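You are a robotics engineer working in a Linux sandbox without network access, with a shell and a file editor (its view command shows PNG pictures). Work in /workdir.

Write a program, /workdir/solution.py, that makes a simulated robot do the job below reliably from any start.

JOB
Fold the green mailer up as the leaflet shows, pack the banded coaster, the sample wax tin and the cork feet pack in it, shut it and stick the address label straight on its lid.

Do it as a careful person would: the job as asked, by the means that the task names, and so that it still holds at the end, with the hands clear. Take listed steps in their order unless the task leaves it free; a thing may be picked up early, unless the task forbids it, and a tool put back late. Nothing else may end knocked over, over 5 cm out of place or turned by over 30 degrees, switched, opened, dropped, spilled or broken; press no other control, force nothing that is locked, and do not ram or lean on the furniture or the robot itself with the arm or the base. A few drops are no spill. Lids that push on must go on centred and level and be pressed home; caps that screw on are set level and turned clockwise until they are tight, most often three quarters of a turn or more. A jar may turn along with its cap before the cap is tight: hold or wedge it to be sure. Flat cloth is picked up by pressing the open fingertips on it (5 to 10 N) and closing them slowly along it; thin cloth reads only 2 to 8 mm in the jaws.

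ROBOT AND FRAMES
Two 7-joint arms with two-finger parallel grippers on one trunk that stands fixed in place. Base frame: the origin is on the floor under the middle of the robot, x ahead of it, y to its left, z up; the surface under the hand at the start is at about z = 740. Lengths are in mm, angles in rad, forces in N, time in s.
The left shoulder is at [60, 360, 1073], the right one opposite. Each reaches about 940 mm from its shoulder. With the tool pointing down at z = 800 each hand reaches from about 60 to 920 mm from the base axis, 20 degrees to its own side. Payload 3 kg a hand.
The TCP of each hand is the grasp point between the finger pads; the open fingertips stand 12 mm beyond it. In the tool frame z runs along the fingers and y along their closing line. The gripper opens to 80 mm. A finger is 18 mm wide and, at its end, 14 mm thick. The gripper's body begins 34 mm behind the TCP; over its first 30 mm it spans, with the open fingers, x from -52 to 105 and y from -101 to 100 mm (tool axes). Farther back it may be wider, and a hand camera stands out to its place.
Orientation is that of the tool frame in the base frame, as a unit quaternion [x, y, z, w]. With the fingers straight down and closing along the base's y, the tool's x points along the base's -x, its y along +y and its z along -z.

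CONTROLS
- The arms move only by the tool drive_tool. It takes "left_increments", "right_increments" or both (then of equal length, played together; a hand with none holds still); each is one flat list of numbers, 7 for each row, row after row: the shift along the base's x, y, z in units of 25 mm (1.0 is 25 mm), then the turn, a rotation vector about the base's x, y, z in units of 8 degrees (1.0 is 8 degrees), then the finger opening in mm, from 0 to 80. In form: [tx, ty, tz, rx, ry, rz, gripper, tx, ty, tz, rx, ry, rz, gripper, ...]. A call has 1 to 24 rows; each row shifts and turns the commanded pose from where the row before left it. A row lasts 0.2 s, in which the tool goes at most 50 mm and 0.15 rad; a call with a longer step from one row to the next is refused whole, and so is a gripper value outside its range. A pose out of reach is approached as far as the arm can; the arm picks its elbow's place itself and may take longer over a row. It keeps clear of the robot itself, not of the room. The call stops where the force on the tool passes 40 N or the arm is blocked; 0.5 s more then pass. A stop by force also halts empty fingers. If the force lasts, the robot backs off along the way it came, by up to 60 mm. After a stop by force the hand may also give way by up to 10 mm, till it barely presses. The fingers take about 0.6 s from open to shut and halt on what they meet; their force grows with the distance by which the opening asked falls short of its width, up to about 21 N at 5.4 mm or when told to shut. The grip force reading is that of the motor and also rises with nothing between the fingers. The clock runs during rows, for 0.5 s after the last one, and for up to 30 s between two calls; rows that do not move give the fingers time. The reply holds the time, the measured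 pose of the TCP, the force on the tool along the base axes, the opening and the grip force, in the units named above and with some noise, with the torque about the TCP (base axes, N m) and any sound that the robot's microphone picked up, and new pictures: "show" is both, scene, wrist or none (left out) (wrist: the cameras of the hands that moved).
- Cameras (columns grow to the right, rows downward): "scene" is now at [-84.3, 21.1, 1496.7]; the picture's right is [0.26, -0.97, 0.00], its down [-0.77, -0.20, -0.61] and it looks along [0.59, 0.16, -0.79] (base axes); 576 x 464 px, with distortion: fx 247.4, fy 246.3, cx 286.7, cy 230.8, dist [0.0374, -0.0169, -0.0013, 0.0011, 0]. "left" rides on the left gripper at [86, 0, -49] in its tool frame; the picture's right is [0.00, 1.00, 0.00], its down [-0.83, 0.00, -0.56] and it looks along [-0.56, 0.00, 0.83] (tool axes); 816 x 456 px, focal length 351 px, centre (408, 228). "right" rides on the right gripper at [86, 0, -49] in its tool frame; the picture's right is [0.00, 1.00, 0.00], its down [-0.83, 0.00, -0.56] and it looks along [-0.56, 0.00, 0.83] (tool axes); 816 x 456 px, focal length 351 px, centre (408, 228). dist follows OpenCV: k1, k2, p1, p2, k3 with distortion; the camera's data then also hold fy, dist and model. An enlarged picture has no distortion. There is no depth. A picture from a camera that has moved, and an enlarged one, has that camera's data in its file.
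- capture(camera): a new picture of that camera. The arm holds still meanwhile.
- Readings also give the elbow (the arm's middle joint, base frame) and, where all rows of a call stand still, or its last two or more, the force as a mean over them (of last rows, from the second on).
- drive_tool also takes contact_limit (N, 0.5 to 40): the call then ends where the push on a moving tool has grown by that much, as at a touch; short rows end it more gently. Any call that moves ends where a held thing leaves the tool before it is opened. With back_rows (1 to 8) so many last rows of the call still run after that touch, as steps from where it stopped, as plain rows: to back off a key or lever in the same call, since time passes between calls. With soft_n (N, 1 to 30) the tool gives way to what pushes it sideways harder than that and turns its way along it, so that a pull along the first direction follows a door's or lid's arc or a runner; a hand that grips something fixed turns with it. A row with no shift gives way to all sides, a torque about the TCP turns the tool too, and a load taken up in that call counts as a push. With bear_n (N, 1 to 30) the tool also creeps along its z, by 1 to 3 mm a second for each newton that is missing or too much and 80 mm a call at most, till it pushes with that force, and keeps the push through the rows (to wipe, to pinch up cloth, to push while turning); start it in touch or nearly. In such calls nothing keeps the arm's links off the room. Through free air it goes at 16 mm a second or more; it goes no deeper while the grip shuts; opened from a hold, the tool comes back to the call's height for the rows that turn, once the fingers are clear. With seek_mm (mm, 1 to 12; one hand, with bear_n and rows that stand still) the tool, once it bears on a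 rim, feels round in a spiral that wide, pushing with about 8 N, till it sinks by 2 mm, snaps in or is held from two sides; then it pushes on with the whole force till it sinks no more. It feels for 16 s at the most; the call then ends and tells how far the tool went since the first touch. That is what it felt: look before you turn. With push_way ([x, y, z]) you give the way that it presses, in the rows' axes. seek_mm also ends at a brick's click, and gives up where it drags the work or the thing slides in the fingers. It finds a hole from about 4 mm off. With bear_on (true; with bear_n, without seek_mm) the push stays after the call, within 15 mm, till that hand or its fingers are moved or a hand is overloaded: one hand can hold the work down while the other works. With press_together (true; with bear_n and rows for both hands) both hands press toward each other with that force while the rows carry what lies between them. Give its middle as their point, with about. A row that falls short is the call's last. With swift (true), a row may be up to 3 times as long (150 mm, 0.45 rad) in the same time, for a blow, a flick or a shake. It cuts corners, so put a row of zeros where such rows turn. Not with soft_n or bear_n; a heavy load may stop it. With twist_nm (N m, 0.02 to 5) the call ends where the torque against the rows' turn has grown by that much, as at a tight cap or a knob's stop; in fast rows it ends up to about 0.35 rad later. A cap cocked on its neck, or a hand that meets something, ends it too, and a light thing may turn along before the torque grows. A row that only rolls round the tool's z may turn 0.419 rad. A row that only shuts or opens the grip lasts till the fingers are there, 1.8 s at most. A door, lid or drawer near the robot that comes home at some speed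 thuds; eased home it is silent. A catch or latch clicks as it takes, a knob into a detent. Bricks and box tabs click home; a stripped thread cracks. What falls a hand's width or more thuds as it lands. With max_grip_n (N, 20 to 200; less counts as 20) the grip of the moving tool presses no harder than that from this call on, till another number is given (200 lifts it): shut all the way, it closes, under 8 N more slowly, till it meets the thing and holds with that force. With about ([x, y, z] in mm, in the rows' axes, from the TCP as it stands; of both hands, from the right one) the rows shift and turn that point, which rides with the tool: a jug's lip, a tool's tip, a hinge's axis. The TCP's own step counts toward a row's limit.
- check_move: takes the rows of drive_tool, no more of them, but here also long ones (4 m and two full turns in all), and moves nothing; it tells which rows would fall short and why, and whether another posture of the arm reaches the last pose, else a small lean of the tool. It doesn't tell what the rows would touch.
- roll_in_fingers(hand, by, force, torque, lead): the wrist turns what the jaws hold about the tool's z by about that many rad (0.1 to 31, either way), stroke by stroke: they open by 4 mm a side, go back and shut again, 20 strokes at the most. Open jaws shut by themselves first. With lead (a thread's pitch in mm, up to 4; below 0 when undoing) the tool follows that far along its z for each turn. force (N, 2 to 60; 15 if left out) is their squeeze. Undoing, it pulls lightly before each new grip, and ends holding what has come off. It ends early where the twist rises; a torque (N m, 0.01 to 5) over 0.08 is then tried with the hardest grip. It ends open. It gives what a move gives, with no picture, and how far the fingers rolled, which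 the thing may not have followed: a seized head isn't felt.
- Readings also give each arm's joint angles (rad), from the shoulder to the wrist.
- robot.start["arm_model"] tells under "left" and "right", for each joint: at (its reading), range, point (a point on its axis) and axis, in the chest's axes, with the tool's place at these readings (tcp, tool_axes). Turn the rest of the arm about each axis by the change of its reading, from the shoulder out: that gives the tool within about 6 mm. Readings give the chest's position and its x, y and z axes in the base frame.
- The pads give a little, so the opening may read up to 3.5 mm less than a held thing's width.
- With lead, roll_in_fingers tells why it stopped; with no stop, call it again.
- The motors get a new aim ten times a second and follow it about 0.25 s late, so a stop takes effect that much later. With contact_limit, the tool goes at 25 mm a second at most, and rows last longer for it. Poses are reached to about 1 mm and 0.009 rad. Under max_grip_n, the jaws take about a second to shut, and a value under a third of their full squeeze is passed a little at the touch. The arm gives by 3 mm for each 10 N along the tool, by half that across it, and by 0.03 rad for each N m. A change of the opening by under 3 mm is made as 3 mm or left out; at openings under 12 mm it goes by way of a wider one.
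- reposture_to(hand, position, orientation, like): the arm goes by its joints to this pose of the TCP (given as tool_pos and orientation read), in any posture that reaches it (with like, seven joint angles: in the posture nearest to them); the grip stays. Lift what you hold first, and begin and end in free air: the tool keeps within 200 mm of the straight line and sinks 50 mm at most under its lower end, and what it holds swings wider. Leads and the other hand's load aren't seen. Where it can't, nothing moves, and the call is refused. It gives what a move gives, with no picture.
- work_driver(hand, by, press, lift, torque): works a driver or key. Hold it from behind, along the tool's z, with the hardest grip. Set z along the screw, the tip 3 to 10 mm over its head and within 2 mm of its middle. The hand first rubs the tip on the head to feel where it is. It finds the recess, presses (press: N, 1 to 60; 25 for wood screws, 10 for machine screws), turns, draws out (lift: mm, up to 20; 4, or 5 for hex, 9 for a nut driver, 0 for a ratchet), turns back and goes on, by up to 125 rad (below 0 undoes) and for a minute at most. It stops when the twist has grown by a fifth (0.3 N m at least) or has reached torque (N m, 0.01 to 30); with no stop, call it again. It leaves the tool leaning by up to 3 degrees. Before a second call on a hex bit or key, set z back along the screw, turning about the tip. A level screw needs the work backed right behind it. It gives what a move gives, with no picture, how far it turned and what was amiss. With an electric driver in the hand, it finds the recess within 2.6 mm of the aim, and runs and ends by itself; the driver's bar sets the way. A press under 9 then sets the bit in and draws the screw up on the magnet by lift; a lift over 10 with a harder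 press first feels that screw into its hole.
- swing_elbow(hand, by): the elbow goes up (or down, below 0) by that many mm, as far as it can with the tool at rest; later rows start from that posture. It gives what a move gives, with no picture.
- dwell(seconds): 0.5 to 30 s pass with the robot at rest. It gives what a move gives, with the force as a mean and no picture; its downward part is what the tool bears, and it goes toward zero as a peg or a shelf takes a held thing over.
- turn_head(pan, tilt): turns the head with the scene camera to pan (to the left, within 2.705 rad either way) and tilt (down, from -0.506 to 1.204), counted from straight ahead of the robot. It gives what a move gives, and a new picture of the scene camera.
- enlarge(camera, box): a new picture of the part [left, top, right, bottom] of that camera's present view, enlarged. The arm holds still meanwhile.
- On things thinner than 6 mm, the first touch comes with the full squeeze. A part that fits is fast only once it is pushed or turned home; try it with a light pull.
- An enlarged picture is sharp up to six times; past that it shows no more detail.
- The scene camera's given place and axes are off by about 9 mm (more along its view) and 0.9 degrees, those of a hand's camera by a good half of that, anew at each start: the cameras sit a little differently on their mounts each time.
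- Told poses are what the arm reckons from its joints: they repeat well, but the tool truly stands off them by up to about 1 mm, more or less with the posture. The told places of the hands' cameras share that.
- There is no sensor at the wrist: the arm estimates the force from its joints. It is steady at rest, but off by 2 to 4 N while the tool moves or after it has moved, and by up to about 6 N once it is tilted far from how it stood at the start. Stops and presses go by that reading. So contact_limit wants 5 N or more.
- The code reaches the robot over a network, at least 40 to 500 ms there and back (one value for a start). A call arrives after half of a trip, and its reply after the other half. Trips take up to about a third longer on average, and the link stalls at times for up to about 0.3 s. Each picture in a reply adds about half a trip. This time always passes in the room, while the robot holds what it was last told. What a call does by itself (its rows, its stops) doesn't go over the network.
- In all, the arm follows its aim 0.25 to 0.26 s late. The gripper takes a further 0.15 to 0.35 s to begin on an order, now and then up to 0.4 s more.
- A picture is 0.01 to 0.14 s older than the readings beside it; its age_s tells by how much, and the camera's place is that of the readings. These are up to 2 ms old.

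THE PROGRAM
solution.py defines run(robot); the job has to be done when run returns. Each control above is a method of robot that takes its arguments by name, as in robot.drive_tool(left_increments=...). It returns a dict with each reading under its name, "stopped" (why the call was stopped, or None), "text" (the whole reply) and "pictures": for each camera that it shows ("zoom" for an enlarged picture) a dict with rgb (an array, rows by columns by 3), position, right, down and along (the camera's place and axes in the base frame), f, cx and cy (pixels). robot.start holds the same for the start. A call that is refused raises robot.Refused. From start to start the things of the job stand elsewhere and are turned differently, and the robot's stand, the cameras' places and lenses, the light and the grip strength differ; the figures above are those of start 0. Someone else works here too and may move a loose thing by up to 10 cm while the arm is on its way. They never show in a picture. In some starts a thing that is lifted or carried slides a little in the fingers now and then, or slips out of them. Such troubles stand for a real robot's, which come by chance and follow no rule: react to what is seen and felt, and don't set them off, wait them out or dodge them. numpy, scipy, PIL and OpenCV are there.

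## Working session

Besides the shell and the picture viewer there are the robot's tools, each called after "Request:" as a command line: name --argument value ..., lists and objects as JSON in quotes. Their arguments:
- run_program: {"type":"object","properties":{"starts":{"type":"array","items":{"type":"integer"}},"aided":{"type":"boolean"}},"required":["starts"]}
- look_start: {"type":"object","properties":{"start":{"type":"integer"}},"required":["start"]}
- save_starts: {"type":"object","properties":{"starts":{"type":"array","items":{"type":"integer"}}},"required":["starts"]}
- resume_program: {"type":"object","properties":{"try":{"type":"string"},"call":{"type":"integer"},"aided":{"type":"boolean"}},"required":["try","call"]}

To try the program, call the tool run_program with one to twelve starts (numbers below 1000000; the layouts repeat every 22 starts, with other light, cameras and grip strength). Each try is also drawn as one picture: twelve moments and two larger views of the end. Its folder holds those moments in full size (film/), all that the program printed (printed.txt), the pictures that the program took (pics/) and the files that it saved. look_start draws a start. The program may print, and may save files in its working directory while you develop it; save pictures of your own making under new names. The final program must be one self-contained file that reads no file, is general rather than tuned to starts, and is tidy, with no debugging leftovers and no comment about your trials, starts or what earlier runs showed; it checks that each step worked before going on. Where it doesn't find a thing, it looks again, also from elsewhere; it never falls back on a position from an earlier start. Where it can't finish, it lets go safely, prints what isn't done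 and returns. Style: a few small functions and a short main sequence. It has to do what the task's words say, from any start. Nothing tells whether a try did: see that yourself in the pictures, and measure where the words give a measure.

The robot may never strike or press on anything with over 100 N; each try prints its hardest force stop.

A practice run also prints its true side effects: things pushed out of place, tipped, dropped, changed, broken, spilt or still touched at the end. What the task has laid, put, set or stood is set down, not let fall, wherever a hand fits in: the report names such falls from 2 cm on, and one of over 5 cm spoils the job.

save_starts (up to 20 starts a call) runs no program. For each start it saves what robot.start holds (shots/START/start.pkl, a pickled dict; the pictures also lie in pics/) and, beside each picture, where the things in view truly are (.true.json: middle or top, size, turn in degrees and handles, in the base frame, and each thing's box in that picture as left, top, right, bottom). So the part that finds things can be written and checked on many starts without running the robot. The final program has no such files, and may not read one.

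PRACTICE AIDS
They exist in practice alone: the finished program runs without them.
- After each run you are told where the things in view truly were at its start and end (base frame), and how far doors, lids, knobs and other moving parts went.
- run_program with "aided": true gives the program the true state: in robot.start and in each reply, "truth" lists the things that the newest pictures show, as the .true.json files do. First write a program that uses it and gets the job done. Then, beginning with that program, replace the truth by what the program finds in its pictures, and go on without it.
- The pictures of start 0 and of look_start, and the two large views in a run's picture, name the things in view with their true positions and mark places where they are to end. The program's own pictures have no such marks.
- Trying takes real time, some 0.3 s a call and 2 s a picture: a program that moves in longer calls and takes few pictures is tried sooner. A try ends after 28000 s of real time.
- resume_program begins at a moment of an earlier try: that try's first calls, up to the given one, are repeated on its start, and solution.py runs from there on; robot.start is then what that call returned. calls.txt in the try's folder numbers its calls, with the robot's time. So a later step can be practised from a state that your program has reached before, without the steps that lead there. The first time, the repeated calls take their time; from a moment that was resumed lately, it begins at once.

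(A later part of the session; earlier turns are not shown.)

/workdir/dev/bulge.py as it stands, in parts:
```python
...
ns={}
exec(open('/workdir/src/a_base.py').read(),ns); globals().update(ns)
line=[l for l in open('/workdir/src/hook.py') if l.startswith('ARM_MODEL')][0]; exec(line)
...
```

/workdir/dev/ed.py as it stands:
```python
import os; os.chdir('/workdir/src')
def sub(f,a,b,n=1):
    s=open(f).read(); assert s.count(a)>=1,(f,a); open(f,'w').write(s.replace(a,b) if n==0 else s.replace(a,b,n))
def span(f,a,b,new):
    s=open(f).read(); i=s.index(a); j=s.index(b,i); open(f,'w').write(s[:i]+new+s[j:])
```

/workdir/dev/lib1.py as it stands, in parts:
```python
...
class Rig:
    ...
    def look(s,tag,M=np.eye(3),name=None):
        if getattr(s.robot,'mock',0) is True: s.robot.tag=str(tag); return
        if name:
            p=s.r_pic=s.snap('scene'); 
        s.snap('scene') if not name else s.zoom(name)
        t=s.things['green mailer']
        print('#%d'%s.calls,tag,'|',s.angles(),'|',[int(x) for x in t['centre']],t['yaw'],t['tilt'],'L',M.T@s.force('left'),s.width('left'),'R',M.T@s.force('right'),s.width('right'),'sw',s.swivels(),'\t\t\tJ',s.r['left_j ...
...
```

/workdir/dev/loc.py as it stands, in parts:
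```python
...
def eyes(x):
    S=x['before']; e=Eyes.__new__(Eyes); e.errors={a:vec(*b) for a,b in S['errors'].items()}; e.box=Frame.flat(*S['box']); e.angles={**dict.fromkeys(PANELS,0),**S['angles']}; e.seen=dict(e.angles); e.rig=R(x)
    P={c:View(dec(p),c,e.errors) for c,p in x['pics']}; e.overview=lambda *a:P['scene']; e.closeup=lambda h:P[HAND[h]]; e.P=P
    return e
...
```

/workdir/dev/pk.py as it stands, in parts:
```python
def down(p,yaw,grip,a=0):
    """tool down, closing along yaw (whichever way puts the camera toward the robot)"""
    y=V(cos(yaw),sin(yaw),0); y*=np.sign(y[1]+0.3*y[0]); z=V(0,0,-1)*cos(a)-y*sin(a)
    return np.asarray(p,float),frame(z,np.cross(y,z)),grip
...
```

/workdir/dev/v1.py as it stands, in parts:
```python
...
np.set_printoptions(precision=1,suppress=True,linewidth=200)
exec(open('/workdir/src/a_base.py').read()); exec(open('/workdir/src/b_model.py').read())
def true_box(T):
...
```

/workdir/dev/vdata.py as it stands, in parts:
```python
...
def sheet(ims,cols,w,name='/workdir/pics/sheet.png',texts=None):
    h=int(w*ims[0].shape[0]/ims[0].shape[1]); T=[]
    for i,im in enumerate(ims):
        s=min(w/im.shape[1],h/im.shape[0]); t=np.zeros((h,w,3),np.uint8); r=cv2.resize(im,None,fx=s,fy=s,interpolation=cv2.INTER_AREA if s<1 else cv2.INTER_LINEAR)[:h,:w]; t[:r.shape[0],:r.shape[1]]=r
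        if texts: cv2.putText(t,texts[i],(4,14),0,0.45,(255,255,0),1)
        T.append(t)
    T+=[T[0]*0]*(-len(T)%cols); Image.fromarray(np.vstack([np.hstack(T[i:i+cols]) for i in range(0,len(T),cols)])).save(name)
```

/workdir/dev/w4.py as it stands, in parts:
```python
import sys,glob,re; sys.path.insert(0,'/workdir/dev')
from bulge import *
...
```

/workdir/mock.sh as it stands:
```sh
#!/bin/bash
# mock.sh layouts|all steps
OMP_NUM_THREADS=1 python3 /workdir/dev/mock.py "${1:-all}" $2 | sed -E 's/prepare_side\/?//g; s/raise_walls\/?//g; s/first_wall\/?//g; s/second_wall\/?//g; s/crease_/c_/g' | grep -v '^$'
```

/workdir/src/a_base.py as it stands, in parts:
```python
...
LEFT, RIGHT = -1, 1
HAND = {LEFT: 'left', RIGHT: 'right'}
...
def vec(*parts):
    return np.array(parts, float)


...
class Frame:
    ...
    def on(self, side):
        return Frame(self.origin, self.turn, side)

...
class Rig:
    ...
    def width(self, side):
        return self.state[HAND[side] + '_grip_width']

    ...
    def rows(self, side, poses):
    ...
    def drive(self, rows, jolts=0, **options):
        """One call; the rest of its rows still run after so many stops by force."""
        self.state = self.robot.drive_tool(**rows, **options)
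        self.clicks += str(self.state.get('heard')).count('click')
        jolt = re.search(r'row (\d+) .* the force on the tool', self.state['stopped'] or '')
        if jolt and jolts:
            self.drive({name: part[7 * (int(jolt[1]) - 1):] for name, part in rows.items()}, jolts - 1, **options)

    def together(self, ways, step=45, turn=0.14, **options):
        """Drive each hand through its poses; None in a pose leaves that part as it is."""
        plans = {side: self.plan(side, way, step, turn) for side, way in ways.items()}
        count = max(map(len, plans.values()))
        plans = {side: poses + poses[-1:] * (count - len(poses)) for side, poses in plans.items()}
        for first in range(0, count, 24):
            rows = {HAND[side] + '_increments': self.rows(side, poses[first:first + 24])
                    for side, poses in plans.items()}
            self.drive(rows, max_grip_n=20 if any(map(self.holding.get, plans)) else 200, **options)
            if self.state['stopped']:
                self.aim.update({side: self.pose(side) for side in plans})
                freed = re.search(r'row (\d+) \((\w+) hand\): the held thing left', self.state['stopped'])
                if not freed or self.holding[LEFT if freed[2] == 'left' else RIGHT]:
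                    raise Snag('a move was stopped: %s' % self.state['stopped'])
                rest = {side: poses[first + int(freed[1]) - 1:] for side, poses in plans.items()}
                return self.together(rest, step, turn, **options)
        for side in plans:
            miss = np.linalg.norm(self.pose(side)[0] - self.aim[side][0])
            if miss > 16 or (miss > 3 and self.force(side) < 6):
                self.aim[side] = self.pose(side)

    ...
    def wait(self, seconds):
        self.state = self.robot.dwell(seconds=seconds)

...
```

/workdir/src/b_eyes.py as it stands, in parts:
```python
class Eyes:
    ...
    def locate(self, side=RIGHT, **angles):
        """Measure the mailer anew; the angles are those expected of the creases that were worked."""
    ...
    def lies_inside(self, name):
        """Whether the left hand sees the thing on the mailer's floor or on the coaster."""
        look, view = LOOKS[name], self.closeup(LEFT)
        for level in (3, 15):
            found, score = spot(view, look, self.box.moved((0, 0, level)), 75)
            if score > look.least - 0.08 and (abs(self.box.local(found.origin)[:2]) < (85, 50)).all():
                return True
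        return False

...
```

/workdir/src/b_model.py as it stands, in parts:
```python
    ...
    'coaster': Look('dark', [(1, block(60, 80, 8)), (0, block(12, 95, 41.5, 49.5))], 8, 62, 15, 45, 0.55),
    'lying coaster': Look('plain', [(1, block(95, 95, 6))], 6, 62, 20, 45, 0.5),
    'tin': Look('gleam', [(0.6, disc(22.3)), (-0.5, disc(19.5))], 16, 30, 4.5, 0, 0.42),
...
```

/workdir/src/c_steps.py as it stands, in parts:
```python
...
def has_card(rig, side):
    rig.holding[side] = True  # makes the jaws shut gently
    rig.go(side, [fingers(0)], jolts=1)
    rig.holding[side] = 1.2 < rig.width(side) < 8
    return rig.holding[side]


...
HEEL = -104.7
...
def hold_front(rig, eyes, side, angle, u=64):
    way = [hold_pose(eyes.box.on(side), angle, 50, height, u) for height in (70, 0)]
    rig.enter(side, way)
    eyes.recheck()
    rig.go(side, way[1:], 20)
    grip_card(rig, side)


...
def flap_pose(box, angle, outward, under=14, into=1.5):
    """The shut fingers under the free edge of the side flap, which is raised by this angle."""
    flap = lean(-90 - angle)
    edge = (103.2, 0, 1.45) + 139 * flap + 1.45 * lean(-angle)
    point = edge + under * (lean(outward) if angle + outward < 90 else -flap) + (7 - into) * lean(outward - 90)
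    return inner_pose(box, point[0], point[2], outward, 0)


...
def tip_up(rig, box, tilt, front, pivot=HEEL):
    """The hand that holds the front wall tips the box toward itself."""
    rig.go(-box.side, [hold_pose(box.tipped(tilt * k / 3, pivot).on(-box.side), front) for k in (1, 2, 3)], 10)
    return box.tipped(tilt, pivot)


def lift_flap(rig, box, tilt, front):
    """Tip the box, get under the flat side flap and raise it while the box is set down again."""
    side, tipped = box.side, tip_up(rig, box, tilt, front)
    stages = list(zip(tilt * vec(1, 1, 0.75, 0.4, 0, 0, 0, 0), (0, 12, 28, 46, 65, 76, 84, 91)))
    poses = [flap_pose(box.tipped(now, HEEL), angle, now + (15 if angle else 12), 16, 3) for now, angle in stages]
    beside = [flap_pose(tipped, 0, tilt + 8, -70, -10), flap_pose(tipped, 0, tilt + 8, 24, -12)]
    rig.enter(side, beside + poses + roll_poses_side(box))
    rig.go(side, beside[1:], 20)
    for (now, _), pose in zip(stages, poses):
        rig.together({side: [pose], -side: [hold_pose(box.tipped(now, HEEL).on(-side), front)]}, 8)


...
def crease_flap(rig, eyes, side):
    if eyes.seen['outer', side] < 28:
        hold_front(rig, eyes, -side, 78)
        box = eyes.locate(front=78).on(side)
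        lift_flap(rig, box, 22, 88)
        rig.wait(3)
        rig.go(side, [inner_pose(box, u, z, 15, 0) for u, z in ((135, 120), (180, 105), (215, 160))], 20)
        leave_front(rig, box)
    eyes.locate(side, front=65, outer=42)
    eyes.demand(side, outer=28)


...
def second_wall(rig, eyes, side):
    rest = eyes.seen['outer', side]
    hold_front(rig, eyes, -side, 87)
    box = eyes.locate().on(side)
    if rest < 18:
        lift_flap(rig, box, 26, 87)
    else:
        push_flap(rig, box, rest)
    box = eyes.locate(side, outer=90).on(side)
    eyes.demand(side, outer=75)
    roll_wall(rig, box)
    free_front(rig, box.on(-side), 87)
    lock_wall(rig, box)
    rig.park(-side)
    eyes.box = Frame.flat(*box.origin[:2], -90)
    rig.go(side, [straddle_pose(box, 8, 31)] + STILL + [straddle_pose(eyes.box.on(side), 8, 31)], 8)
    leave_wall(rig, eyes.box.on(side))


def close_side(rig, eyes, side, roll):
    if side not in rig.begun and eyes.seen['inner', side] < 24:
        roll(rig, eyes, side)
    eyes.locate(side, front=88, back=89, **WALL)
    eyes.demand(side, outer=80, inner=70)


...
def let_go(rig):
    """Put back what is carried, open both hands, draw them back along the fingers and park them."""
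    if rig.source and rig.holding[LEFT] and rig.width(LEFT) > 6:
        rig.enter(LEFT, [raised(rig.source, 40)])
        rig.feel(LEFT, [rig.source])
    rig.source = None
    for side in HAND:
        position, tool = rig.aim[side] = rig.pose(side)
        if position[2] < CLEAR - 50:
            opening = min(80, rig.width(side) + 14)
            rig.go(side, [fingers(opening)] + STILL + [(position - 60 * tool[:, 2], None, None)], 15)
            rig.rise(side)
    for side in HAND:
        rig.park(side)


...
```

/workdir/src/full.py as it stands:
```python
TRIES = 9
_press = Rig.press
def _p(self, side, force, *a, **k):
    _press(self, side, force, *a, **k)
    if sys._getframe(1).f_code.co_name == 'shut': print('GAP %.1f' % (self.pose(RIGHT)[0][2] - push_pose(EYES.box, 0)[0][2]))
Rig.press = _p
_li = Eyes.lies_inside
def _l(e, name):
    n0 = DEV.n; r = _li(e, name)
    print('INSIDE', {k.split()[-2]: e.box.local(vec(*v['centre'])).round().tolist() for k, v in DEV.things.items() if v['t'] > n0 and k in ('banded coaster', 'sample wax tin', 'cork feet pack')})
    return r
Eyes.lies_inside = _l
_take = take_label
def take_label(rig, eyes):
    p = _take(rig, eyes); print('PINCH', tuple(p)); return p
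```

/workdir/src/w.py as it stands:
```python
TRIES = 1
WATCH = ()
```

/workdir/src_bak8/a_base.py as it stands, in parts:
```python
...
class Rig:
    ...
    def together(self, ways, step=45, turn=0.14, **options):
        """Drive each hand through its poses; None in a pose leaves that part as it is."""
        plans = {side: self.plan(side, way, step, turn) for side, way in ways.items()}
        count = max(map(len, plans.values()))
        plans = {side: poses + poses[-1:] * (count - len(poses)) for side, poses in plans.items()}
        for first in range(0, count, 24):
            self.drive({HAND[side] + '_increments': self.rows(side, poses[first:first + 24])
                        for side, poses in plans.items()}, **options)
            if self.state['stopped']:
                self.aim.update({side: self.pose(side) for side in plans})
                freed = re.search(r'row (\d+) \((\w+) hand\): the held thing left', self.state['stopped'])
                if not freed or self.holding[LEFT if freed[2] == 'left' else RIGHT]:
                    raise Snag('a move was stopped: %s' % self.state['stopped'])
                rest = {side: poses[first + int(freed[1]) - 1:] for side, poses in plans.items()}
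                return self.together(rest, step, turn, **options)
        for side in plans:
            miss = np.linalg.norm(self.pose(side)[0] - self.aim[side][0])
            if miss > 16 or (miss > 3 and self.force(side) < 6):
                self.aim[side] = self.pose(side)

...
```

```bash
cd /workdir; f() { grep -E "$2" runs/152_start$1/log.txt | cut -f1 | sed -E 's/close_side/cs/; s/ \| +\| \[\] None None\?//' | awk -v a=$3 -v b=$4 '{n=$1; gsub(/[^0-9]/,"",n); if ($1=="SNAG") n=$2; if (n+0>=a && n+0<=b) print}' | cut -c1-170; }; echo 226; f 226 '.' 261 288; echo 241; f 241 '.' 177 210; echo 240; f 240 . 123 163
```

```text
226
~262 cs/second_wall:2  L [ 0  0 -2] 80.0/0 R [-1 -2  0] 25.7/0 
~263 cs/second_wall:2  L [ 0  0 -2] 80.0/0 R [1 1 1] 49.8/0 
@263 cs/second_wall locate at [456.18, 10.87, -102.31] mis 50 FW=88 BW=88 LBE=81  
~266 cs/second_wall:2  L [ 0  0 -1] 80.0/0 R [-2 -2  2] 49.8/0 
~267 cs/second_wall:2  L [ 1  0 -1] 80.0/0 R [-2 -3  1] 2.9/18 
@267 cs/second_wall locate at [453.54, 10.72, -102.67] mis 38 FW=88 BW=88 LBE=81 LOW=3  
~270 cs/second_wall:5  L [ 0 -1  0] 80.0/0 R [-2 -1  1] 2.9/19 
~271 cs/second_wall:5  L [ 0 -1 -1] 80.0/0 R [ 0 -1  1] 2.9/18 
~272 cs/second_wall:5  L [ 0 -1 -1] 0.0/23 R [-1 -1  1] 2.9/17 
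~273 cs/second_wall:5  L [ 0  0 -1] 0.0/23 R [-1 -1  0] 2.9/18 
~274 cs/second_wall:5  L [-1  0 -1] 0.0/23 R [-1 -1  0] 2.9/18 
~275 cs/second_wall:5  L [-2  1 -2] 0.0/23 R [ 0 -2  1] 2.9/18 
~276 cs/second_wall:5  L [-3  1  0] 0.0/23 R [ 3 -3  1] 2.9/18 
~277 cs/second_wall:5  L [-2  0  2] 0.0/24 R [ 3 -2  3] 2.9/18 
~278 cs/second_wall:5  L [ 0  0 -1] 0.0/24 R [-4 -2  5] 2.9/18 
~279 cs/second_wall:5  L [-1  0 -1] 0.0/23 R [-3 -2  5] 2.9/19 
~280 cs/second_wall:5  L [-1  0 -2] 0.0/24 R [-1 -1  4] 2.9/18 
~281 cs/second_wall:5  L [-1  0 -2] 0.0/23 R [-1 -2  3] 2.9/18 
@281 cs/second_wall locate at [451.92, 12.83, -102.25] mis 254 FW=87 BW=80 LBE=80 LOW=18  
SNAG 285 the outer is not folded far enough L [-1  0 -2] 0.0/23 R [-2 -2  3] 2.9/18
~287 let_go:10  L [ 1 -1 -1] 14.0/0 R [-2 -2  3] 2.9/18 
~288 let_go:11  L [ 1  1 -1] 14.0/0 R [-2 -2  2] 2.9/18 
241
~178 crease_flap/hold_front:2  L [0 0 0] 35.6/0 R [-1  1  0] 0.0/22 
~179 crease_flap/hold_front:2  L [0 0 1] 49.6/0 R [-2 -2  0] 0.0/22 
@179 crease_flap/hold_front locate at [491.52, 29.34, -89.11] mis 220 FW=60 BW=65  
~182 crease_flap/hold_front:4  L [1 1 1] 49.6/0 R [-2  0 -2] 0.0/22 
~183 crease_flap/hold_front:5  L [0 1 0] 2.8/17 R [-2  0 -2] 0.0/22 
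@183 crease_flap locate at [490.65, 29.97, -88.62] mis 55 FW=76 BW=65  
~186 crease_flap/lift_flap:2  L [1 2 2] 2.8/17 R [-3 -1  0] 0.0/22 
~187 crease_flap/lift_flap:6  L [1 2 3] 2.8/18 R [ 0 -1  0] 0.0/21 
~188 crease_flap/lift_flap:6  L [1 1 3] 2.8/18 R [-1 -1 -1] 0.0/22 
~189 crease_flap/lift_flap:7  L [2 1 3] 2.8/17 R [-2 -2  0] 0.0/21 
~190 crease_flap/lift_flap:9  L [0 0 2] 2.8/16 R [ 2  0 -1] 0.0/22 
~191 crease_flap/lift_flap:9  L [-2  1  4] 2.8/16 R [-2  0  0] 0.0/22 
~192 crease_flap/lift_flap:9  L [-2  0  0] 2.8/17 R [1 0 1] 0.0/22 
~193 crease_flap/lift_flap:9  L [-2  1  0] 2.8/17 R [1 0 0] 0.0/22 
~194 crease_flap/lift_flap:9  L [-1  1  2] 2.8/17 R [-1  0 -2] 0.0/22 
~195 crease_flap/lift_flap:9  L [0 2 1] 2.8/17 R [0 0 0] 0.0/22 
~196 crease_flap/lift_flap:9  L [-1  1  1] 2.8/17 R [-1 -2 -1] 0.0/22 
~197 crease_flap/lift_flap:9  L [0 1 1] 2.8/17 R [ 0 -1 -2] 0.0/22 
~199 crease_flap:6  L [-1  1  1] 2.8/17 R [-4 -2  0] 0.0/23 
~200 crease_flap/leave_front:3  L [0 1 0] 2.8/17 R [-3 -1 -1] 0.0/22 
~201 crease_flap/leave_front:4  L [0 1 0] 35.6/0 R [-3 -1 -1] 0.0/22 
~202 crease_flap/leave_front:4  L [ 0  0 -1] 35.6/0 R [-3 -1 -1] 0.0/22 
~203 crease_flap/leave_front:5  L [0 0 0] 35.6/0 R [-4  0 -2] 0.0/22 
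~204 crease_flap/leave_front:5  L [0 1 0] 35.6/0 R [-3 -1 -1] 0.0/22 
~205 crease_flap/leave_front:6  L [0 1 0] 35.6/0 R [-2  0 -1] 0.0/22 
~206 crease_flap/leave_front:6  L [-1  0  0] 35.6/0 R [-2 -1 -1] 0.0/21 
@206 crease_flap locate at [494.17, 32.17, -89.99] mis 0 FW=65 BW=66 LOW=7 ROW=16  
SNAG 208 the outer is not folded far enough L [-1  0  0] 35.6/0 R [-2 -1 -1] 0.0/21
~210 let_go:13  L [-1  1  0] 35.6/0 R [-2  0 -1] 0.0/22 
240
~124 fold_ears/hold_front:2  L [-1  1  0] 0.0/26 R [1 0 1] 35.5/0 
~125 fold_ears/hold_front:2  L [1 2 0] 50.1/0 R [1 1 2] 35.5/0 
@125 fold_ears/hold_front locate at [499.75, 92.6, -89.55] mis 0 FW=66 BW=63  
~128 fold_ears/hold_front:4  L [2 2 2] 50.1/0 R [1 0 1] 35.5/0 
~129 fold_ears/hold_front:5  L [-1  1  6] 2.7/19 R [1 1 1] 35.5/0 
@129 fold_ears locate at [501.87, 92.94, -89.4] mis 0 FW=76 BW=63  
~132 fold_ears/tip_up:2  L [0 1 4] 2.9/20 R [1 0 0] 35.5/0 
~133 fold_ears/crease_ears:14  L [ 0 -1  5] 2.9/20 R [2 1 2] 35.5/0 
~134 fold_ears/crease_ears:14  L [ 0 -1  7] 2.9/20 R [1 0 2] 0.0/25 
~135 fold_ears/crease_ears:15  L [0 1 6] 2.9/19 R [4 2 1] 0.0/25 
~137 fold_ears/crease_ears:15  L [0 1 6] 2.9/19 R [1 0 0] 0.0/25 
~138 fold_ears/crease_ears:16  L [-1  0  7] 2.9/19 R [2 1 3] 0.0/25 
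~139 fold_ears/crease_ears:17  L [0 1 6] 2.9/19 R [ 3 -1  2] 0.0/25 
~141 fold_ears/crease_ears:17  L [0 1 6] 2.9/20 R [0 0 0] 0.0/25 
~142 fold_ears:4  L [0 1 5] 2.9/20 R [1 2 0] 0.0/25 
#143 NOTE fold_ears/leave_front:3 ['stopped in row 5 (left hand): the force on the tool passed its limit at 40 N (the readings are from after the stop); the commanded pos
#143 fold_ears/leave_front:3 L [2 2 1] 2.9/20 R [0 1 1] 0.0/25 
SNAG 146 a move was stopped: stopped in row 5 (left hand): the force on the tool passed its limit at 40 N (the readings are from after the stop); the commanded pose is no
~148 let_go:10  L [1 2 0] 16.8/0 R [1 1 1] 0.0/25 
~149 let_go:11  L [-1  0 -2] 16.8/0 R [0 0 1] 0.0/25 
~150 let_go:13  L [2 1 0] 16.8/0 R [1 0 1] 0.0/25 
~151 let_go:13  L [1 0 0] 16.8/0 R [1 2 1] 0.0/25 
@151  locate at [535.67, 124.39, -82.37] mis 7440 FW=76 BW=64 L=68 LFE=8 RBE=80 ROW=76  
~153 let_go:13  L [1 0 0] 16.8/0 R [1 1 0] 0.0/25 
~154 let_go:13  L [1 0 0] 16.8/0 R [1 1 1] 0.0/25 
@154  locate at [534.69, 122.16, -81.77] mis 6716 FW=76 BW=64 L=68 TF=-4 LFE=8 LBE=96 LLW=-12 RBE=80 ROW=76 RIW=4 RLW=-16  
~156 let_go:13  L [1 0 0] 16.8/0 R [1 1 1] 0.0/25 
~157 let_go:13  L [1 0 0] 16.8/0 R [1 2 1] 0.0/25 
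@157  locate at [534.69, 122.16, -81.77] mis 6639 FW=76 BW=64 L=68 TF=-4 LFE=8 LBE=96 LWT=-4 LLW=-12 RBE=80 ROW=76 RIW=4 RLW=-12  
~159 let_go:13  L [1 0 0] 16.8/0 R [1 1 1] 0.0/25 
~160 let_go:13  L [1 0 0] 16.8/0 R [1 1 1] 0.0/25 
@160  locate at [534.69, 122.16, -81.77] mis 6640 FW=76 BW=64 L=68 TF=-4 LFE=8 LBE=96 LWT=-4 LLW=-12 RBE=80 ROW=76 RIW=4 RLW=-12  
~162 let_go:13  L [1 0 0] 16.8/0 R [1 1 1] 0.0/25 
~163 let_go:13  L [1 0 0] 16.8/0 R [1 1 1] 0.0/25 
```

```bash
cd /workdir; python3 - <<'E'
from PIL import Image
import glob
ims=[]
for s,k in ((226,2),(238,2),(238,3),(240,1),(241,1),(241,2)):
    z=sorted(glob.glob('runs/152_start%d/z*.png'%s)); print(s,len(z))
    ims.append(Image.open(z[min(k,len(z)-1)]).resize((500,403)))
sh=Image.new('RGB',(1500,806))
for i,im in enumerate(ims): sh.paste(im,(500*(i%3),403*(i//3)))
sh.save('pics/sheet.png')
E
```

```text
226 7
238 11
238 11
240 2
241 6
241 6
```

View /workdir/pics/sheet.png

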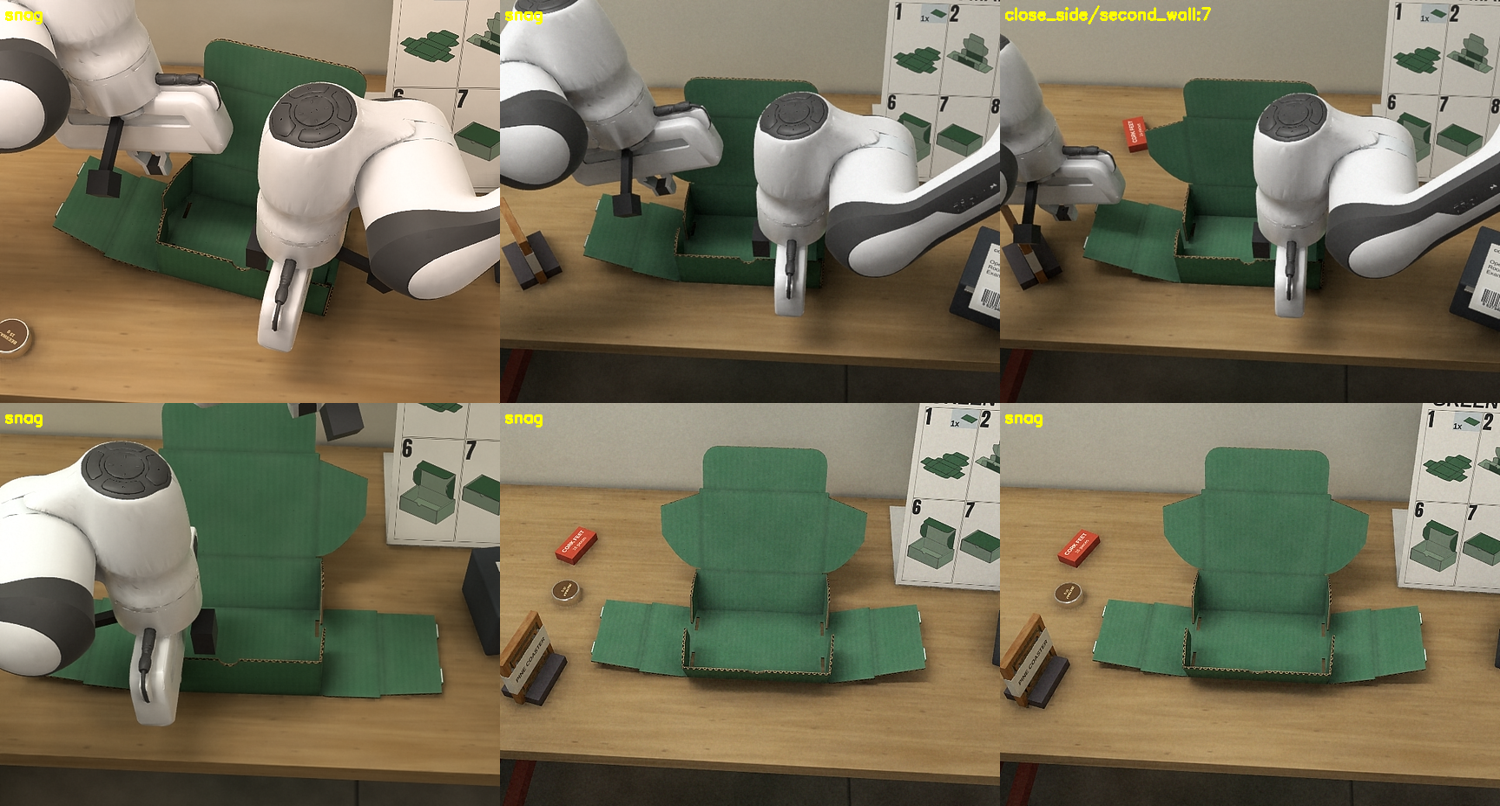

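```bash
cd /workdir; python3 - <<'E'
import sys; sys.path.insert(0,'/workdir/dev')
from ed import sub
A='/workdir/src/a_base.py'; C='/workdir/src/c_steps.py'
sub(A,"""            rows = {HAND[side] + '_increments': self.rows(side, poses[first:first + 24])
                    for side, poses in plans.items()}
            self.drive(rows, max_grip_n=20 if any(map(self.holding.get, plans)) else 200, **options)
""","""            self.drive({HAND[side] + '_increments': self.rows(side, poses[first:first + 24])
                        for side, poses in plans.items()}, **options)
""")
sub(C,"""    rig.holding[side] = True  # makes the jaws shut gently
""","")
E
grep -h -E '^#[0-9]+ (crease_flap/lift_flap:[2-7]|close_side/second_wall:5|second_wall/lift_flap:[2-7]|.*tip_up)' runs/1[0-4]*/log.txt runs/[5-9]*/log.txt 2>/dev/null | cut -f1 | sed -E 's/\| [^|]* \|/|/' | cut -c1-130 | tail -30; for s in 235 236 226 228 232 233 234 237 238 239 240 241; do echo -n "$s: "; grep -o -E ' 0.0/[0-9]{2}' runs/152_start$s/log.txt | sort | uniq -c | sort -rn | head -1; done
```

```text
#4 tip_up:1 | [409, 69, 804] -99.0 21 L [-1  0  1] 0.0 R [0 0 2] 2.3 
#6 tip_up:1 | [408, 98, 803] -99.0 22 L [-1 -1  0] 2.4 R [-2  0  1] 44.2 
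235:     111  0.0/24
236:      90  0.0/16
226:      96  0.0/23
228:      97  0.0/19
232:      94  0.0/23
233:     111  0.0/32
234:     102  0.0/19
237:      74  0.0/32
238:      66  0.0/23
239:      70  0.0/27
240:      91  0.0/25
241:     220  0.0/22
```

```bash
cd /workdir; f() { grep -E "$2" runs/152_start$1/log.txt | cut -f1 | sed -E 's/close_side/cs/; s/ \| +\| \[\] None None\?//' | awk -v a=$3 -v b=$4 '{n=$1; gsub(/[^0-9]/,"",n); if ($1=="SNAG") n=$2; if (n+0>=a && n+0<=b) print}' | cut -c1-150; }; echo 238; f 238 '^@|^#|SNAG' 243 335; echo 226; f 226 '.' 180 203; echo 232;  f 232 '^@|SNAG' 100 290
```

```text
238
@245 cs/second_wall locate at [521.57, 91.07, -90.33] mis 0 FW=89 BW=87 LOW=6  
@249 cs/second_wall locate at [519.67, 91.29, -90.29] mis 7 FW=88 BW=87 LOW=6  
@263 cs/second_wall locate at [516.69, 91.67, -90.1] mis 4 FW=88 BW=87 LOW=20  
SNAG 267 the outer is not folded far enough L [-2  1  1] 0.0/31 R [ 1 -2  0] 2.6/22
@274  locate at [517.58, 91.9, -90.08] mis 0 FW=88 BW=87 LOW=19  
@277 cs/second_wall locate at [517.19, 91.17, -90.3] mis 1 FW=89 BW=87 LOW=19  
@281 cs/second_wall locate at [515.71, 91.89, -90.14] mis 0 FW=88 BW=87 LOW=19  
#286 NOTE cs/second_wall:7 ['stopped in row 4 (left hand): the force on the tool passed its limit at 49 N (the readings are from after the stop); the 
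#286 cs/second_wall:7 L [-2  2  4] 8.4/0 R [0 0 0] 2.6/23 
SNAG 289 a move was stopped: stopped in row 4 (left hand): the force on the tool passed its limit at 49 N (the readings are from after the stop); the 
@296  locate at [516.04, 92.18, -89.87] mis 0 FW=88 BW=87 LOW=19  
@299 cs/second_wall locate at [515.67, 91.76, -90.04] mis 0 FW=89 BW=88 LOW=19  
@303 cs/second_wall locate at [514.22, 91.93, -90.13] mis 0 FW=88 BW=88 LOW=19  
#308 NOTE cs/second_wall:7 ['stopped in row 4 (left hand): the force on the tool passed its limit at 73 N (the readings are from after the stop); the 
#308 cs/second_wall:7 L [-3  3 16] 0.0/34 R [ 1 -1  1] 2.6/23 
SNAG 311 a move was stopped: stopped in row 4 (left hand): the force on the tool passed its limit at 73 N (the readings are from after the stop); the 
@318  locate at [514.45, 92.16, -89.84] mis 0 FW=88 BW=88 LOW=19  
@321 cs/second_wall locate at [513.95, 91.74, -90.06] mis 0 FW=89 BW=88 LOW=19  
@325 cs/second_wall locate at [512.08, 91.89, -90.01] mis 0 FW=88 BW=88 LOW=19  
#330 NOTE cs/second_wall:7 ['stopped in row 4 (left hand): the force on the tool passed its limit at 45 N (the readings are from after the stop); the 
#330 cs/second_wall:7 L [-3  1  2] 0.0/4 R [ 1 -2  0] 2.6/23 
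SNAG 333 a move was stopped: stopped in row 4 (left hand): the force on the tool passed its limit at 45 N (the readings are from after the stop); the 
226
~181 cs/first_wall:1  L [ 0  0 -1] 35.5/0 R [-1 -1  2] 0.0/23 
~182 cs/first_wall:1  L [ 0  0 -1] 35.5/0 R [ 1 -2  0] 30.0/0 
@182 cs/first_wall locate at [437.78, 3.8, -93.2] mis 0 FW=60 BW=66 LBE=81 LOW=9 ROW=45  
~185 cs/first_wall:1  L [ 0  1 -1] 35.5/0 R [-3 -1  0] 30.0/0 
~186 cs/first_wall:1  L [ 0  1 -1] 35.5/0 R [-2 -1  0] 2.7/21 
~187 cs/first_wall:1  L [-1  1 -1] 35.5/0 R [1 0 3] 2.9/18 
~188 cs/first_wall:1  L [-1  1 -1] 35.5/0 R [ 6 -1 22] 2.9/18 
~189 cs/first_wall:1  L [-1  1 -1] 35.5/0 R [ 5 -1 22] 2.9/18 
~190 cs/first_wall:1  L [ 1 -1 -2] 80.0/0 R [ 4 -1 20] 2.9/18 
@190 cs/first_wall locate at [438.71, 4.33, -93.85] mis 0 FW=64 BW=90 L=4 LBE=81 ROW=39  
~194 cs/first_wall:1  L [-1 -2  0] 80.0/0 R [ 4 -1 21] 2.9/18 
~195 cs/first_wall:1  L [ 0 -2  0] 80.0/0 R [ 3  2 22] 2.9/18 
~196 cs/first_wall:1  L [-3 -2 22] 80.0/0 R [ 3  2 21] 2.9/18 
~197 cs/first_wall:1  L [ 0 -6  9] 75.8/0 R [ 3 -1 21] 2.9/18 
~198 cs/first_wall:1  L [-3 -8 22] 76.0/0 R [ 0 -1  1] 0.0/23 
@198 cs/first_wall locate at [443.44, 7.59, -97.02] mis 0 FW=76 BW=84 LBE=81 ROW=39  
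SNAG 202 the front is not folded far enough L [-3 -8 22] 76.0/0 R [ 0 -1  1] 0.0/23
232
@101 fold_ears locate at [481.27, 51.24, -90.89] mis 77 FW=78 BW=63 LFE=16 LIW=12  
@120 fold_ears locate at [485.89, 48.22, -90.83] mis 80 FW=65 BW=69 LBE=44 LIW=12  
SNAG 122 the back ear is not folded far enough L [0 1 1] 0.0/23 R [ 1  0 -2] 35.6/0
@125  locate at [484.4, 47.93, -90.62] mis 39 FW=65 BW=66 LBE=44 LIW=12  
@128 fold_ears/hold_front locate at [485.03, 49.43, -90.45] mis 0 FW=67 BW=66 LBE=44 LIW=12  
@132 fold_ears locate at [486.98, 48.71, -90.38] mis 40 FW=78 BW=66 LBE=45 LIW=12  
@151 fold_ears locate at [489.74, 47.1, -90.55] mis 115 FW=64 BW=63 LIW=12  
@154 fold_ears/hold_front locate at [489.19, 47.11, -90.54] mis 28 FW=67 BW=63 LIW=12  
@158 fold_ears locate at [492.63, 49.13, -90.74] mis 0 FW=75 BW=63 LIW=12  
@177 fold_ears locate at [498.44, 53.5, -91.91] mis 0 FW=65 BW=63 LIW=13  
@180 crease_flap/hold_front locate at [497.39, 52.17, -91.58] mis 30 FW=66 BW=62 LIW=12  
@184 crease_flap locate at [499.28, 52.05, -92.37] mis 30 FW=76 BW=62 LIW=12  
@207 crease_flap locate at [503.86, 51.72, -94.1] mis 4 FW=65 BW=64 LIW=13 ROW=45  
@210 cs/first_wall locate at [502.92, 51.88, -93.79] mis 71 FW=65 BW=64 LIW=13 ROW=45  
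@218 cs/first_wall locate at [505.26, 52.93, -94.67] mis 0 FW=67 BW=91 LOW=7 LIW=12 ROW=36  
@226 cs/first_wall locate at [513.85, 53.18, -99.28] mis 17 FW=70 BW=90 LOW=7 LIW=12 ROW=38  
SNAG 230 the front is not folded far enough L [ 2 -7 21] 75.7/0 R [ 0  1 -1] 0.0/22
@237  locate at [517.61, 54.7, -98.98] mis 0 FW=70 BW=70 LOW=5 LIW=12 ROW=35  
@240 cs/first_wall locate at [517.56, 53.58, -99.13] mis 41 FW=70 BW=69 LOW=7 LIW=12 ROW=35  
@248 cs/first_wall locate at [521.7, 57.68, -100.45] mis 0 FW=67 BW=91 LOW=7 LIW=12 ROW=36  
@256 cs/first_wall locate at [531.64, 56.24, -104.6] mis 4 FW=68 BW=91 LOW=8 LIW=12 ROW=36  
SNAG 260 the front is not folded far enough L [ 2 -4 22] 76.2/1 R [3 1 0] 0.0/22
@267  locate at [534.61, 56.1, -104.81] mis 22 FW=68 BW=72 LOW=7 LIW=12 ROW=35  
@270 cs/first_wall locate at [534.69, 56.45, -105.07] mis 36 FW=68 BW=70 LOW=6 LIW=12 ROW=36  
@278 cs/first_wall locate at [536.27, 57.66, -105.33] mis 0 FW=66 BW=91 LOW=4 LIW=12 ROW=36  
@286 cs/first_wall locate at [536.27, 57.66, -105.33] mis 6 FW=88 BW=88 L=-8 LOW=4 LIW=12 ROW=35  
```

View /workdir/runs/152_start239/film.png

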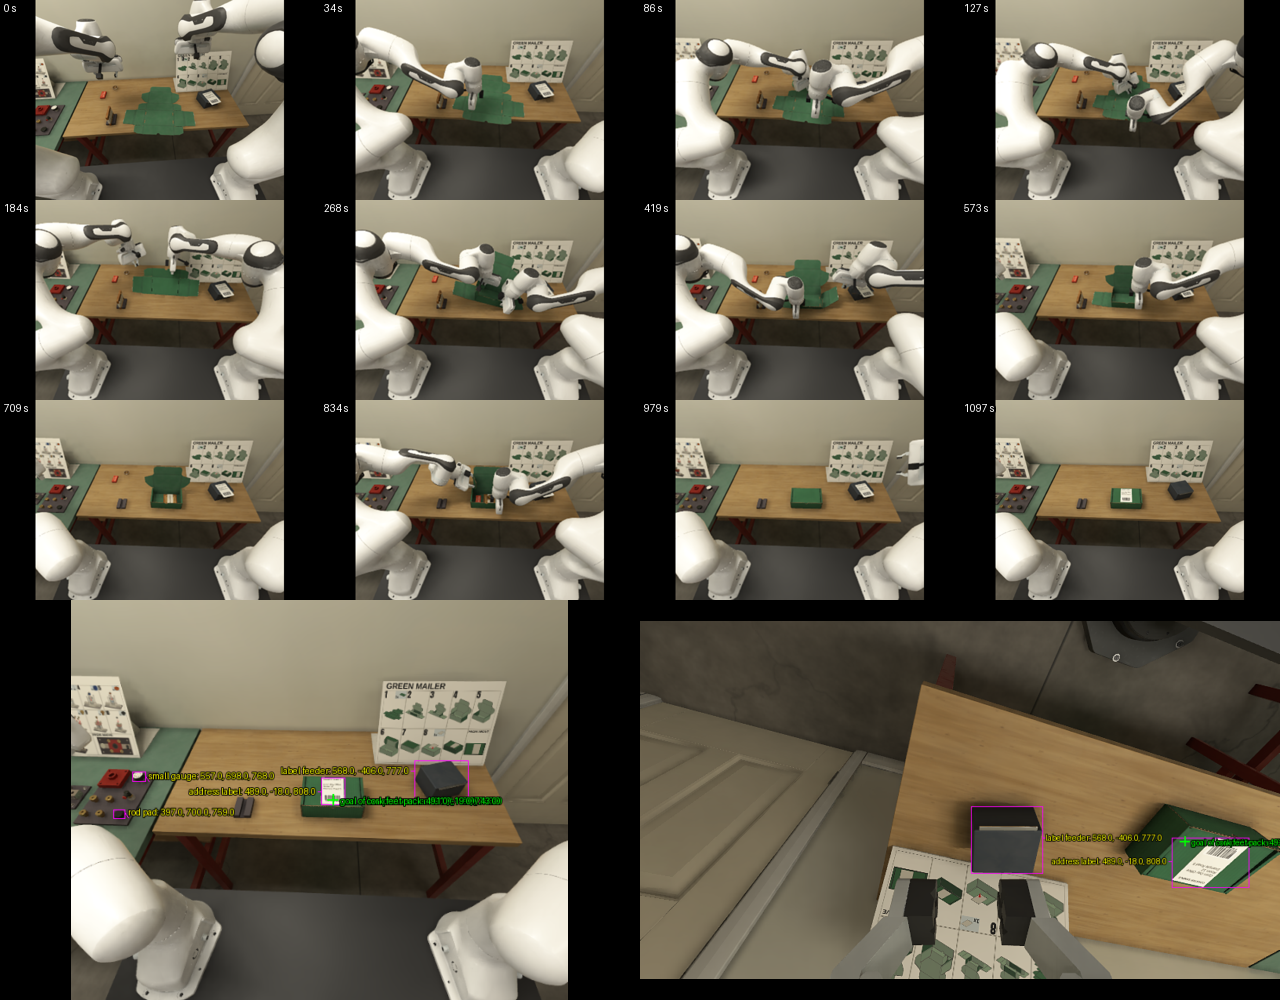

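```bash
cd /workdir; f() { grep -E "$2" runs/152_start$1/log.txt | cut -f1 | sed -E 's/close_side/cs/; s/ \| +\| \[\] None None\?//' | awk -v a=$3 -v b=$4 '{n=$1; gsub(/[^0-9]/,"",n); if ($1=="SNAG") n=$2; if (n+0>=a && n+0<=b) print}' | cut -c1-150; }; echo 236; f 236 '^@.*(find|refine|inside)|^#|SNAG' 250 420; echo 234; f 234 '^@.*(find|refine|inside)|^#|SNAG' 250 400; cat runs/152_start236/printed.txt | head
```

```text
236
#255 NOTE cs/second_wall:12 ['heard: click, click']
@265 pack/pick find coaster [380.3 312.3] -116 score [0.8]
@268 pack/pick refine coaster [379.6 312.8] -114 score [0.92]
@288 pack/is_packed lies_inside lying coaster True score [0.89]
@291 pack/pick find tin [554. 348.] -90 score [0.65]
@294 pack/pick refine  score [0.11]
SNAG 296 the tin is not where it was L [-1  1 -1] 62.1/0 R [ 0  0 -1] 36.5/0
@302 pack/pick find tin [480.  404.7] -90 score [0.69]
@305 pack/pick refine tin [481.2 404. ] -90 score [0.76]
#310 NOTE pack/pick:13 ['stopped in row 3 (left hand): the held thing left the tool; the commanded pose is now the measured one']
#310 pack/pick:13 L [ 1  0 -3] 32.6/0 R [ 0  0 -1] 36.5/0 
SNAG 313 a move was stopped: stopped in row 3 (left hand): the held thing left the tool; the commanded pose is now the measured one L [ 1  0 -3] 32.6/
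#318 NOTE let_go:4 ["stopped in row 8 (left hand): the force on the tool changed by as much as was asked; the commanded pose now lies on the row's lin
#318 let_go:4 L [-3  0  0] 0.0/16 R [ 1 -1  0] 36.5/0 
@330 pack/is_packed lies_inside tin False score [0.16, 0.16]
@334 pack/is_packed lies_inside tin False score [0.19, 0.18]
@337 pack/pick find tin [480. 404.] -90 score [0.7]
@340 pack/pick refine tin [480.3 404. ] -90 score [0.79]
@358 pack/is_packed lies_inside tin True score [0.24, 0.44]
@361 pack/pick find cork [583.7 255.8] -110 score [0.79]
@364 pack/pick refine cork [584.2 255.6] -110 score [0.8]
#369 NOTE pack/pick:13 ['stopped in row 3 (left hand): the held thing left the tool; the commanded pose is now the measured one']
#369 pack/pick:13 L [-1  0 -2] 0.0/16 R [ 1 -1  0] 36.5/0 
SNAG 372 a move was stopped: stopped in row 3 (left hand): the held thing left the tool; the commanded pose is now the measured one L [-1  0 -2] 0.0/1
@383 pack/is_packed lies_inside cork False score [0.02, 0.01]
@387 pack/is_packed lies_inside cork False score [0.0, 0.01]
@390 pack/pick find cork [583.8 257.5] -110 score [0.79]
@393 pack/pick refine cork [583.9 256.3] -110 score [0.79]
@411 pack/is_packed lies_inside cork True score [0.69]
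234
@258 pack/pick find coaster [525.8 301.8] -110 score [0.8]
@261 pack/pick refine coaster [525.1 302.1] -108 score [0.96]
@281 pack/is_packed lies_inside lying coaster True score [0.92]
@284 pack/pick find tin [789.3 237. ] -90 score [0.6]
@287 pack/pick refine tin [789.3 237.8] -90 score [0.77]
#293 NOTE pack/pick:14 ['stopped in row 6 (left hand): the held thing left the tool; the commanded pose is now the measured one']
#293 pack/pick:14 L [-1 -2  1] 32.9/0 R [-1 -1  1] 36.4/0 
SNAG 296 a move was stopped: stopped in row 6 (left hand): the held thing left the tool; the commanded pose is now the measured one L [-1 -2  1] 32.9/
#301 NOTE let_go:4 ["stopped in row 8 (left hand): the force on the tool changed by as much as was asked; the commanded pose now lies on the row's lin
#301 let_go:4 L [ 0 -2  2] 0.8/0 R [0 0 0] 36.4/0 
@313 pack/is_packed lies_inside tin False score [0.16, 0.14]
@317 pack/is_packed lies_inside tin False score [0.16, 0.13]
@320 pack/pick find tin [792.7 236.2] -90 score [0.58]
@323 pack/pick refine tin [792.7 236.5] -90 score [0.76]
#331 NOTE pack/put_flat:10 ['heard: thud, thud', 'stopped (left hand): the held thing left the tool; the commanded pose is now the measured one']
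SNAG 332 a move was stopped: stopped (left hand): the held thing left the tool; the commanded pose is now the measured one L [-1  0  1] 22.1/0 R [-1 -
@346 pack/is_packed lies_inside tin False score [0.17, 0.14]
@350 pack/is_packed lies_inside tin False score [0.16, 0.15]
@353 pack/pick find tin [713.7 116.3] -90 score [0.21, 0.21, 0.25, 0.62]
@362 pack/pick refine tin [712.2 118.1] -90 score [0.74]
@380 pack/is_packed lies_inside tin True score [0.17, 0.41]
@383 pack/pick find cork [654.5 314.4] -26 score [0.75]
@386 pack/pick refine cork [654.5 314.4] -24 score [0.81]
```

```bash
cd /workdir; python3 - <<'E'
import sys; sys.path.insert(0,'/workdir/dev')
from ed import sub
C='/workdir/src/c_steps.py'
sub(C,'''def lift_flap(rig, box, tilt, front):
    """Tip the box, get under the flat side flap and raise it while the box is set down again."""
    side, tipped = box.side, tip_up(rig, box, tilt, front)
    stages = list(zip(tilt * vec(1, 1, 0.75, 0.4, 0, 0, 0, 0), (0, 12, 28, 46, 65, 76, 84, 91)))
    poses = [flap_pose(box.tipped(now, HEEL), angle, now + (15 if angle else 12), 16, 3) for now, angle in stages]
    beside = [flap_pose(tipped, 0, tilt + 8, -70, -10), flap_pose(tipped, 0, tilt + 8, 24, -12)]
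''','''def lift_flap(rig, box, rest, tilt, front):
    """Tip the box, get under the side flap, which rests at this angle, and raise it while the box is set down."""
    side, tipped, rest = box.side, tip_up(rig, box, tilt, front), max(0, rest - 8)
    stages = list(zip(tilt * vec(1, 1, 0.75, 0.4, 0, 0, 0, 0), np.maximum(rest, (0, 12, 28, 46, 65, 76, 84, 91))))
    poses = [flap_pose(box.tipped(now, HEEL), angle, now + (15 if angle else 12), 16, 3) for now, angle in stages]
    beside = [flap_pose(tipped, rest, tilt + 8, -70, -10), flap_pose(tipped, rest, tilt + 8, 24, -12)]
''')
sub(C,'''    if eyes.seen['outer', side] < 28:
        hold_front(rig, eyes, -side, 78)
        box = eyes.locate(front=78).on(side)
        lift_flap(rig, box, 22, 88)
''','''    rest = eyes.seen['outer', side]
    if rest < 28:
        hold_front(rig, eyes, -side, 78)
        box = eyes.locate(front=78).on(side)
        lift_flap(rig, box, rest, 22, 88)
''')
sub(C,'''    if rest < 18:
        lift_flap(rig, box, 26, 87)
''','''    if rest < 38:
        lift_flap(rig, box, rest, 26, 87)
''')
sub(C,'''    if rig.source and rig.holding[LEFT] and rig.width(LEFT) > 6:
''','''    rig.wait(1)
    if rig.source and rig.holding[LEFT] and rig.width(LEFT) > 6:
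''')
E
for n in 'lying coaster' tin cork; do echo "$n:"; grep -h "lies_inside $n" runs/148*/log.txt runs/152*/log.txt | sed -E 's/.*lies_inside [a-z ]+//; s/score //' | tr '\n' ' '; echo; done; grep -h "label_on_lid" runs/148*/log.txt runs/152*/log.txt | grep smooth | cut -f1 | sed -E 's/.*label_on_lid//' | tr '\n' ' '; echo; grep -h -E "crease_flap locate|second_wall locate" runs/148*/log.txt | grep -o -E '[LR]OW=[0-9]+' | sort | uniq -c | tr '\n' ' '
```

```text
lying coaster:
True [0.96] True [0.89] True [0.91] True [0.88] True [0.89] True [0.97] True [0.93] True [0.9] True [0.87] True [0.87] True [0.92] True [0.89] True [0.88] True [0.92] True [0.87] True [0.89] True [0.93] True [0.9] 
tin:
True [0.21, 0.45] True [0.2, 0.4] True [0.16, 0.41] True [0.25, 0.45] True [0.18, 0.41] True [0.23, 0.45] True [0.19, 0.4] True [0.15, 0.39] True [0.2, 0.43] True [0.21, 0.41] True [0.24, 0.47] True [0.17, 0.38] True [0.18, 0.38] False [0.16, 0.14] False [0.16, 0.13] False [0.17, 0.14] False [0.16, 0.15] True [0.17, 0.41] True [0.16, 0.39] False [0.16, 0.16] False [0.19, 0.18] True [0.24, 0.44] True [0.19, 0.42] True [0.22, 0.43] 
cork:
True [0.69] True [0.68] True [0.69] True [0.67] True [0.69] True [0.69] False [0.02, 0.01] False [0.0, 0.01] False [0.02, 0.01] False [0.0, 0.01] False [0.02, 0.01] False [0.0, 0.01] True [0.7] True [0.65] True [0.69] True [0.72] True [0.7] True [0.67] True [0.7] True [0.69] False [0.02, 0.01] False [0.0, 0.01] True [0.69] True [0.69] True [0.68] 
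 [-0.  -4.   0.5] score [0.85]  [1.2 1.5 0.5] score [0.84]  [ 1.2 -2.5  0.5] score [0.86]  [ 1.5 -2.2  0.5] score [0.87]  [-0.  -1.5  0.5] score [0.87]  [ 0.8 -3.   0.5] score [0.86]  [ 2.  -3.   0.5] score [0.83]  [0.  0.  0.5] score [0.84]  [ 2.2 -0.   0.5] score [0.85]  [-0.  -3.   0.5] score [0.86]  [-2.3  4.5 -0.5] score [0.85]  [-0.   1.5  0.5] score [0.87]  [0.  0.  0.5] score [0.83]  [-0.3 -1.   0.5] score [0.85]  [ 0.8 -3.7  0.5] score [0.84]  [0.  0.  0.5] score [0.86]  [ 0.   0.5 -0.5] score [0.88] 
      2 LOW=12       3 LOW=5       4 LOW=6      12 LOW=7       6 LOW=8       7 LOW=9       1 LOW=95       1 LOW=97       1 ROW=43       1 ROW=44       7 ROW=45       2 ROW=46 
```

```bash
cd /workdir; python3 - <<'E'
import sys; sys.path.insert(0,'/workdir/dev')
from ed import sub
sub('/workdir/src/b_eyes.py',"if score > look.least - 0.08 and","if score > look.least - 0.1 and")
sub('/workdir/src/b_model.py',"6, 62, 20, 45, 0.5),","6, 62, 20, 45, 0.55),")
E
./mock.sh "3" | cut -c1-300; ./mk.sh w.py full.py
```

```text
L3 (456,-66,-102) (506,-76,-90) (491,-66,-90) (496,-56,-90) 7.pack/put_coaster:20> l:card/body 4; 9.pack/put_flat:13> l:card/f+ 4; 13.stick_label/lay_label:3> l:j7 0.02
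```

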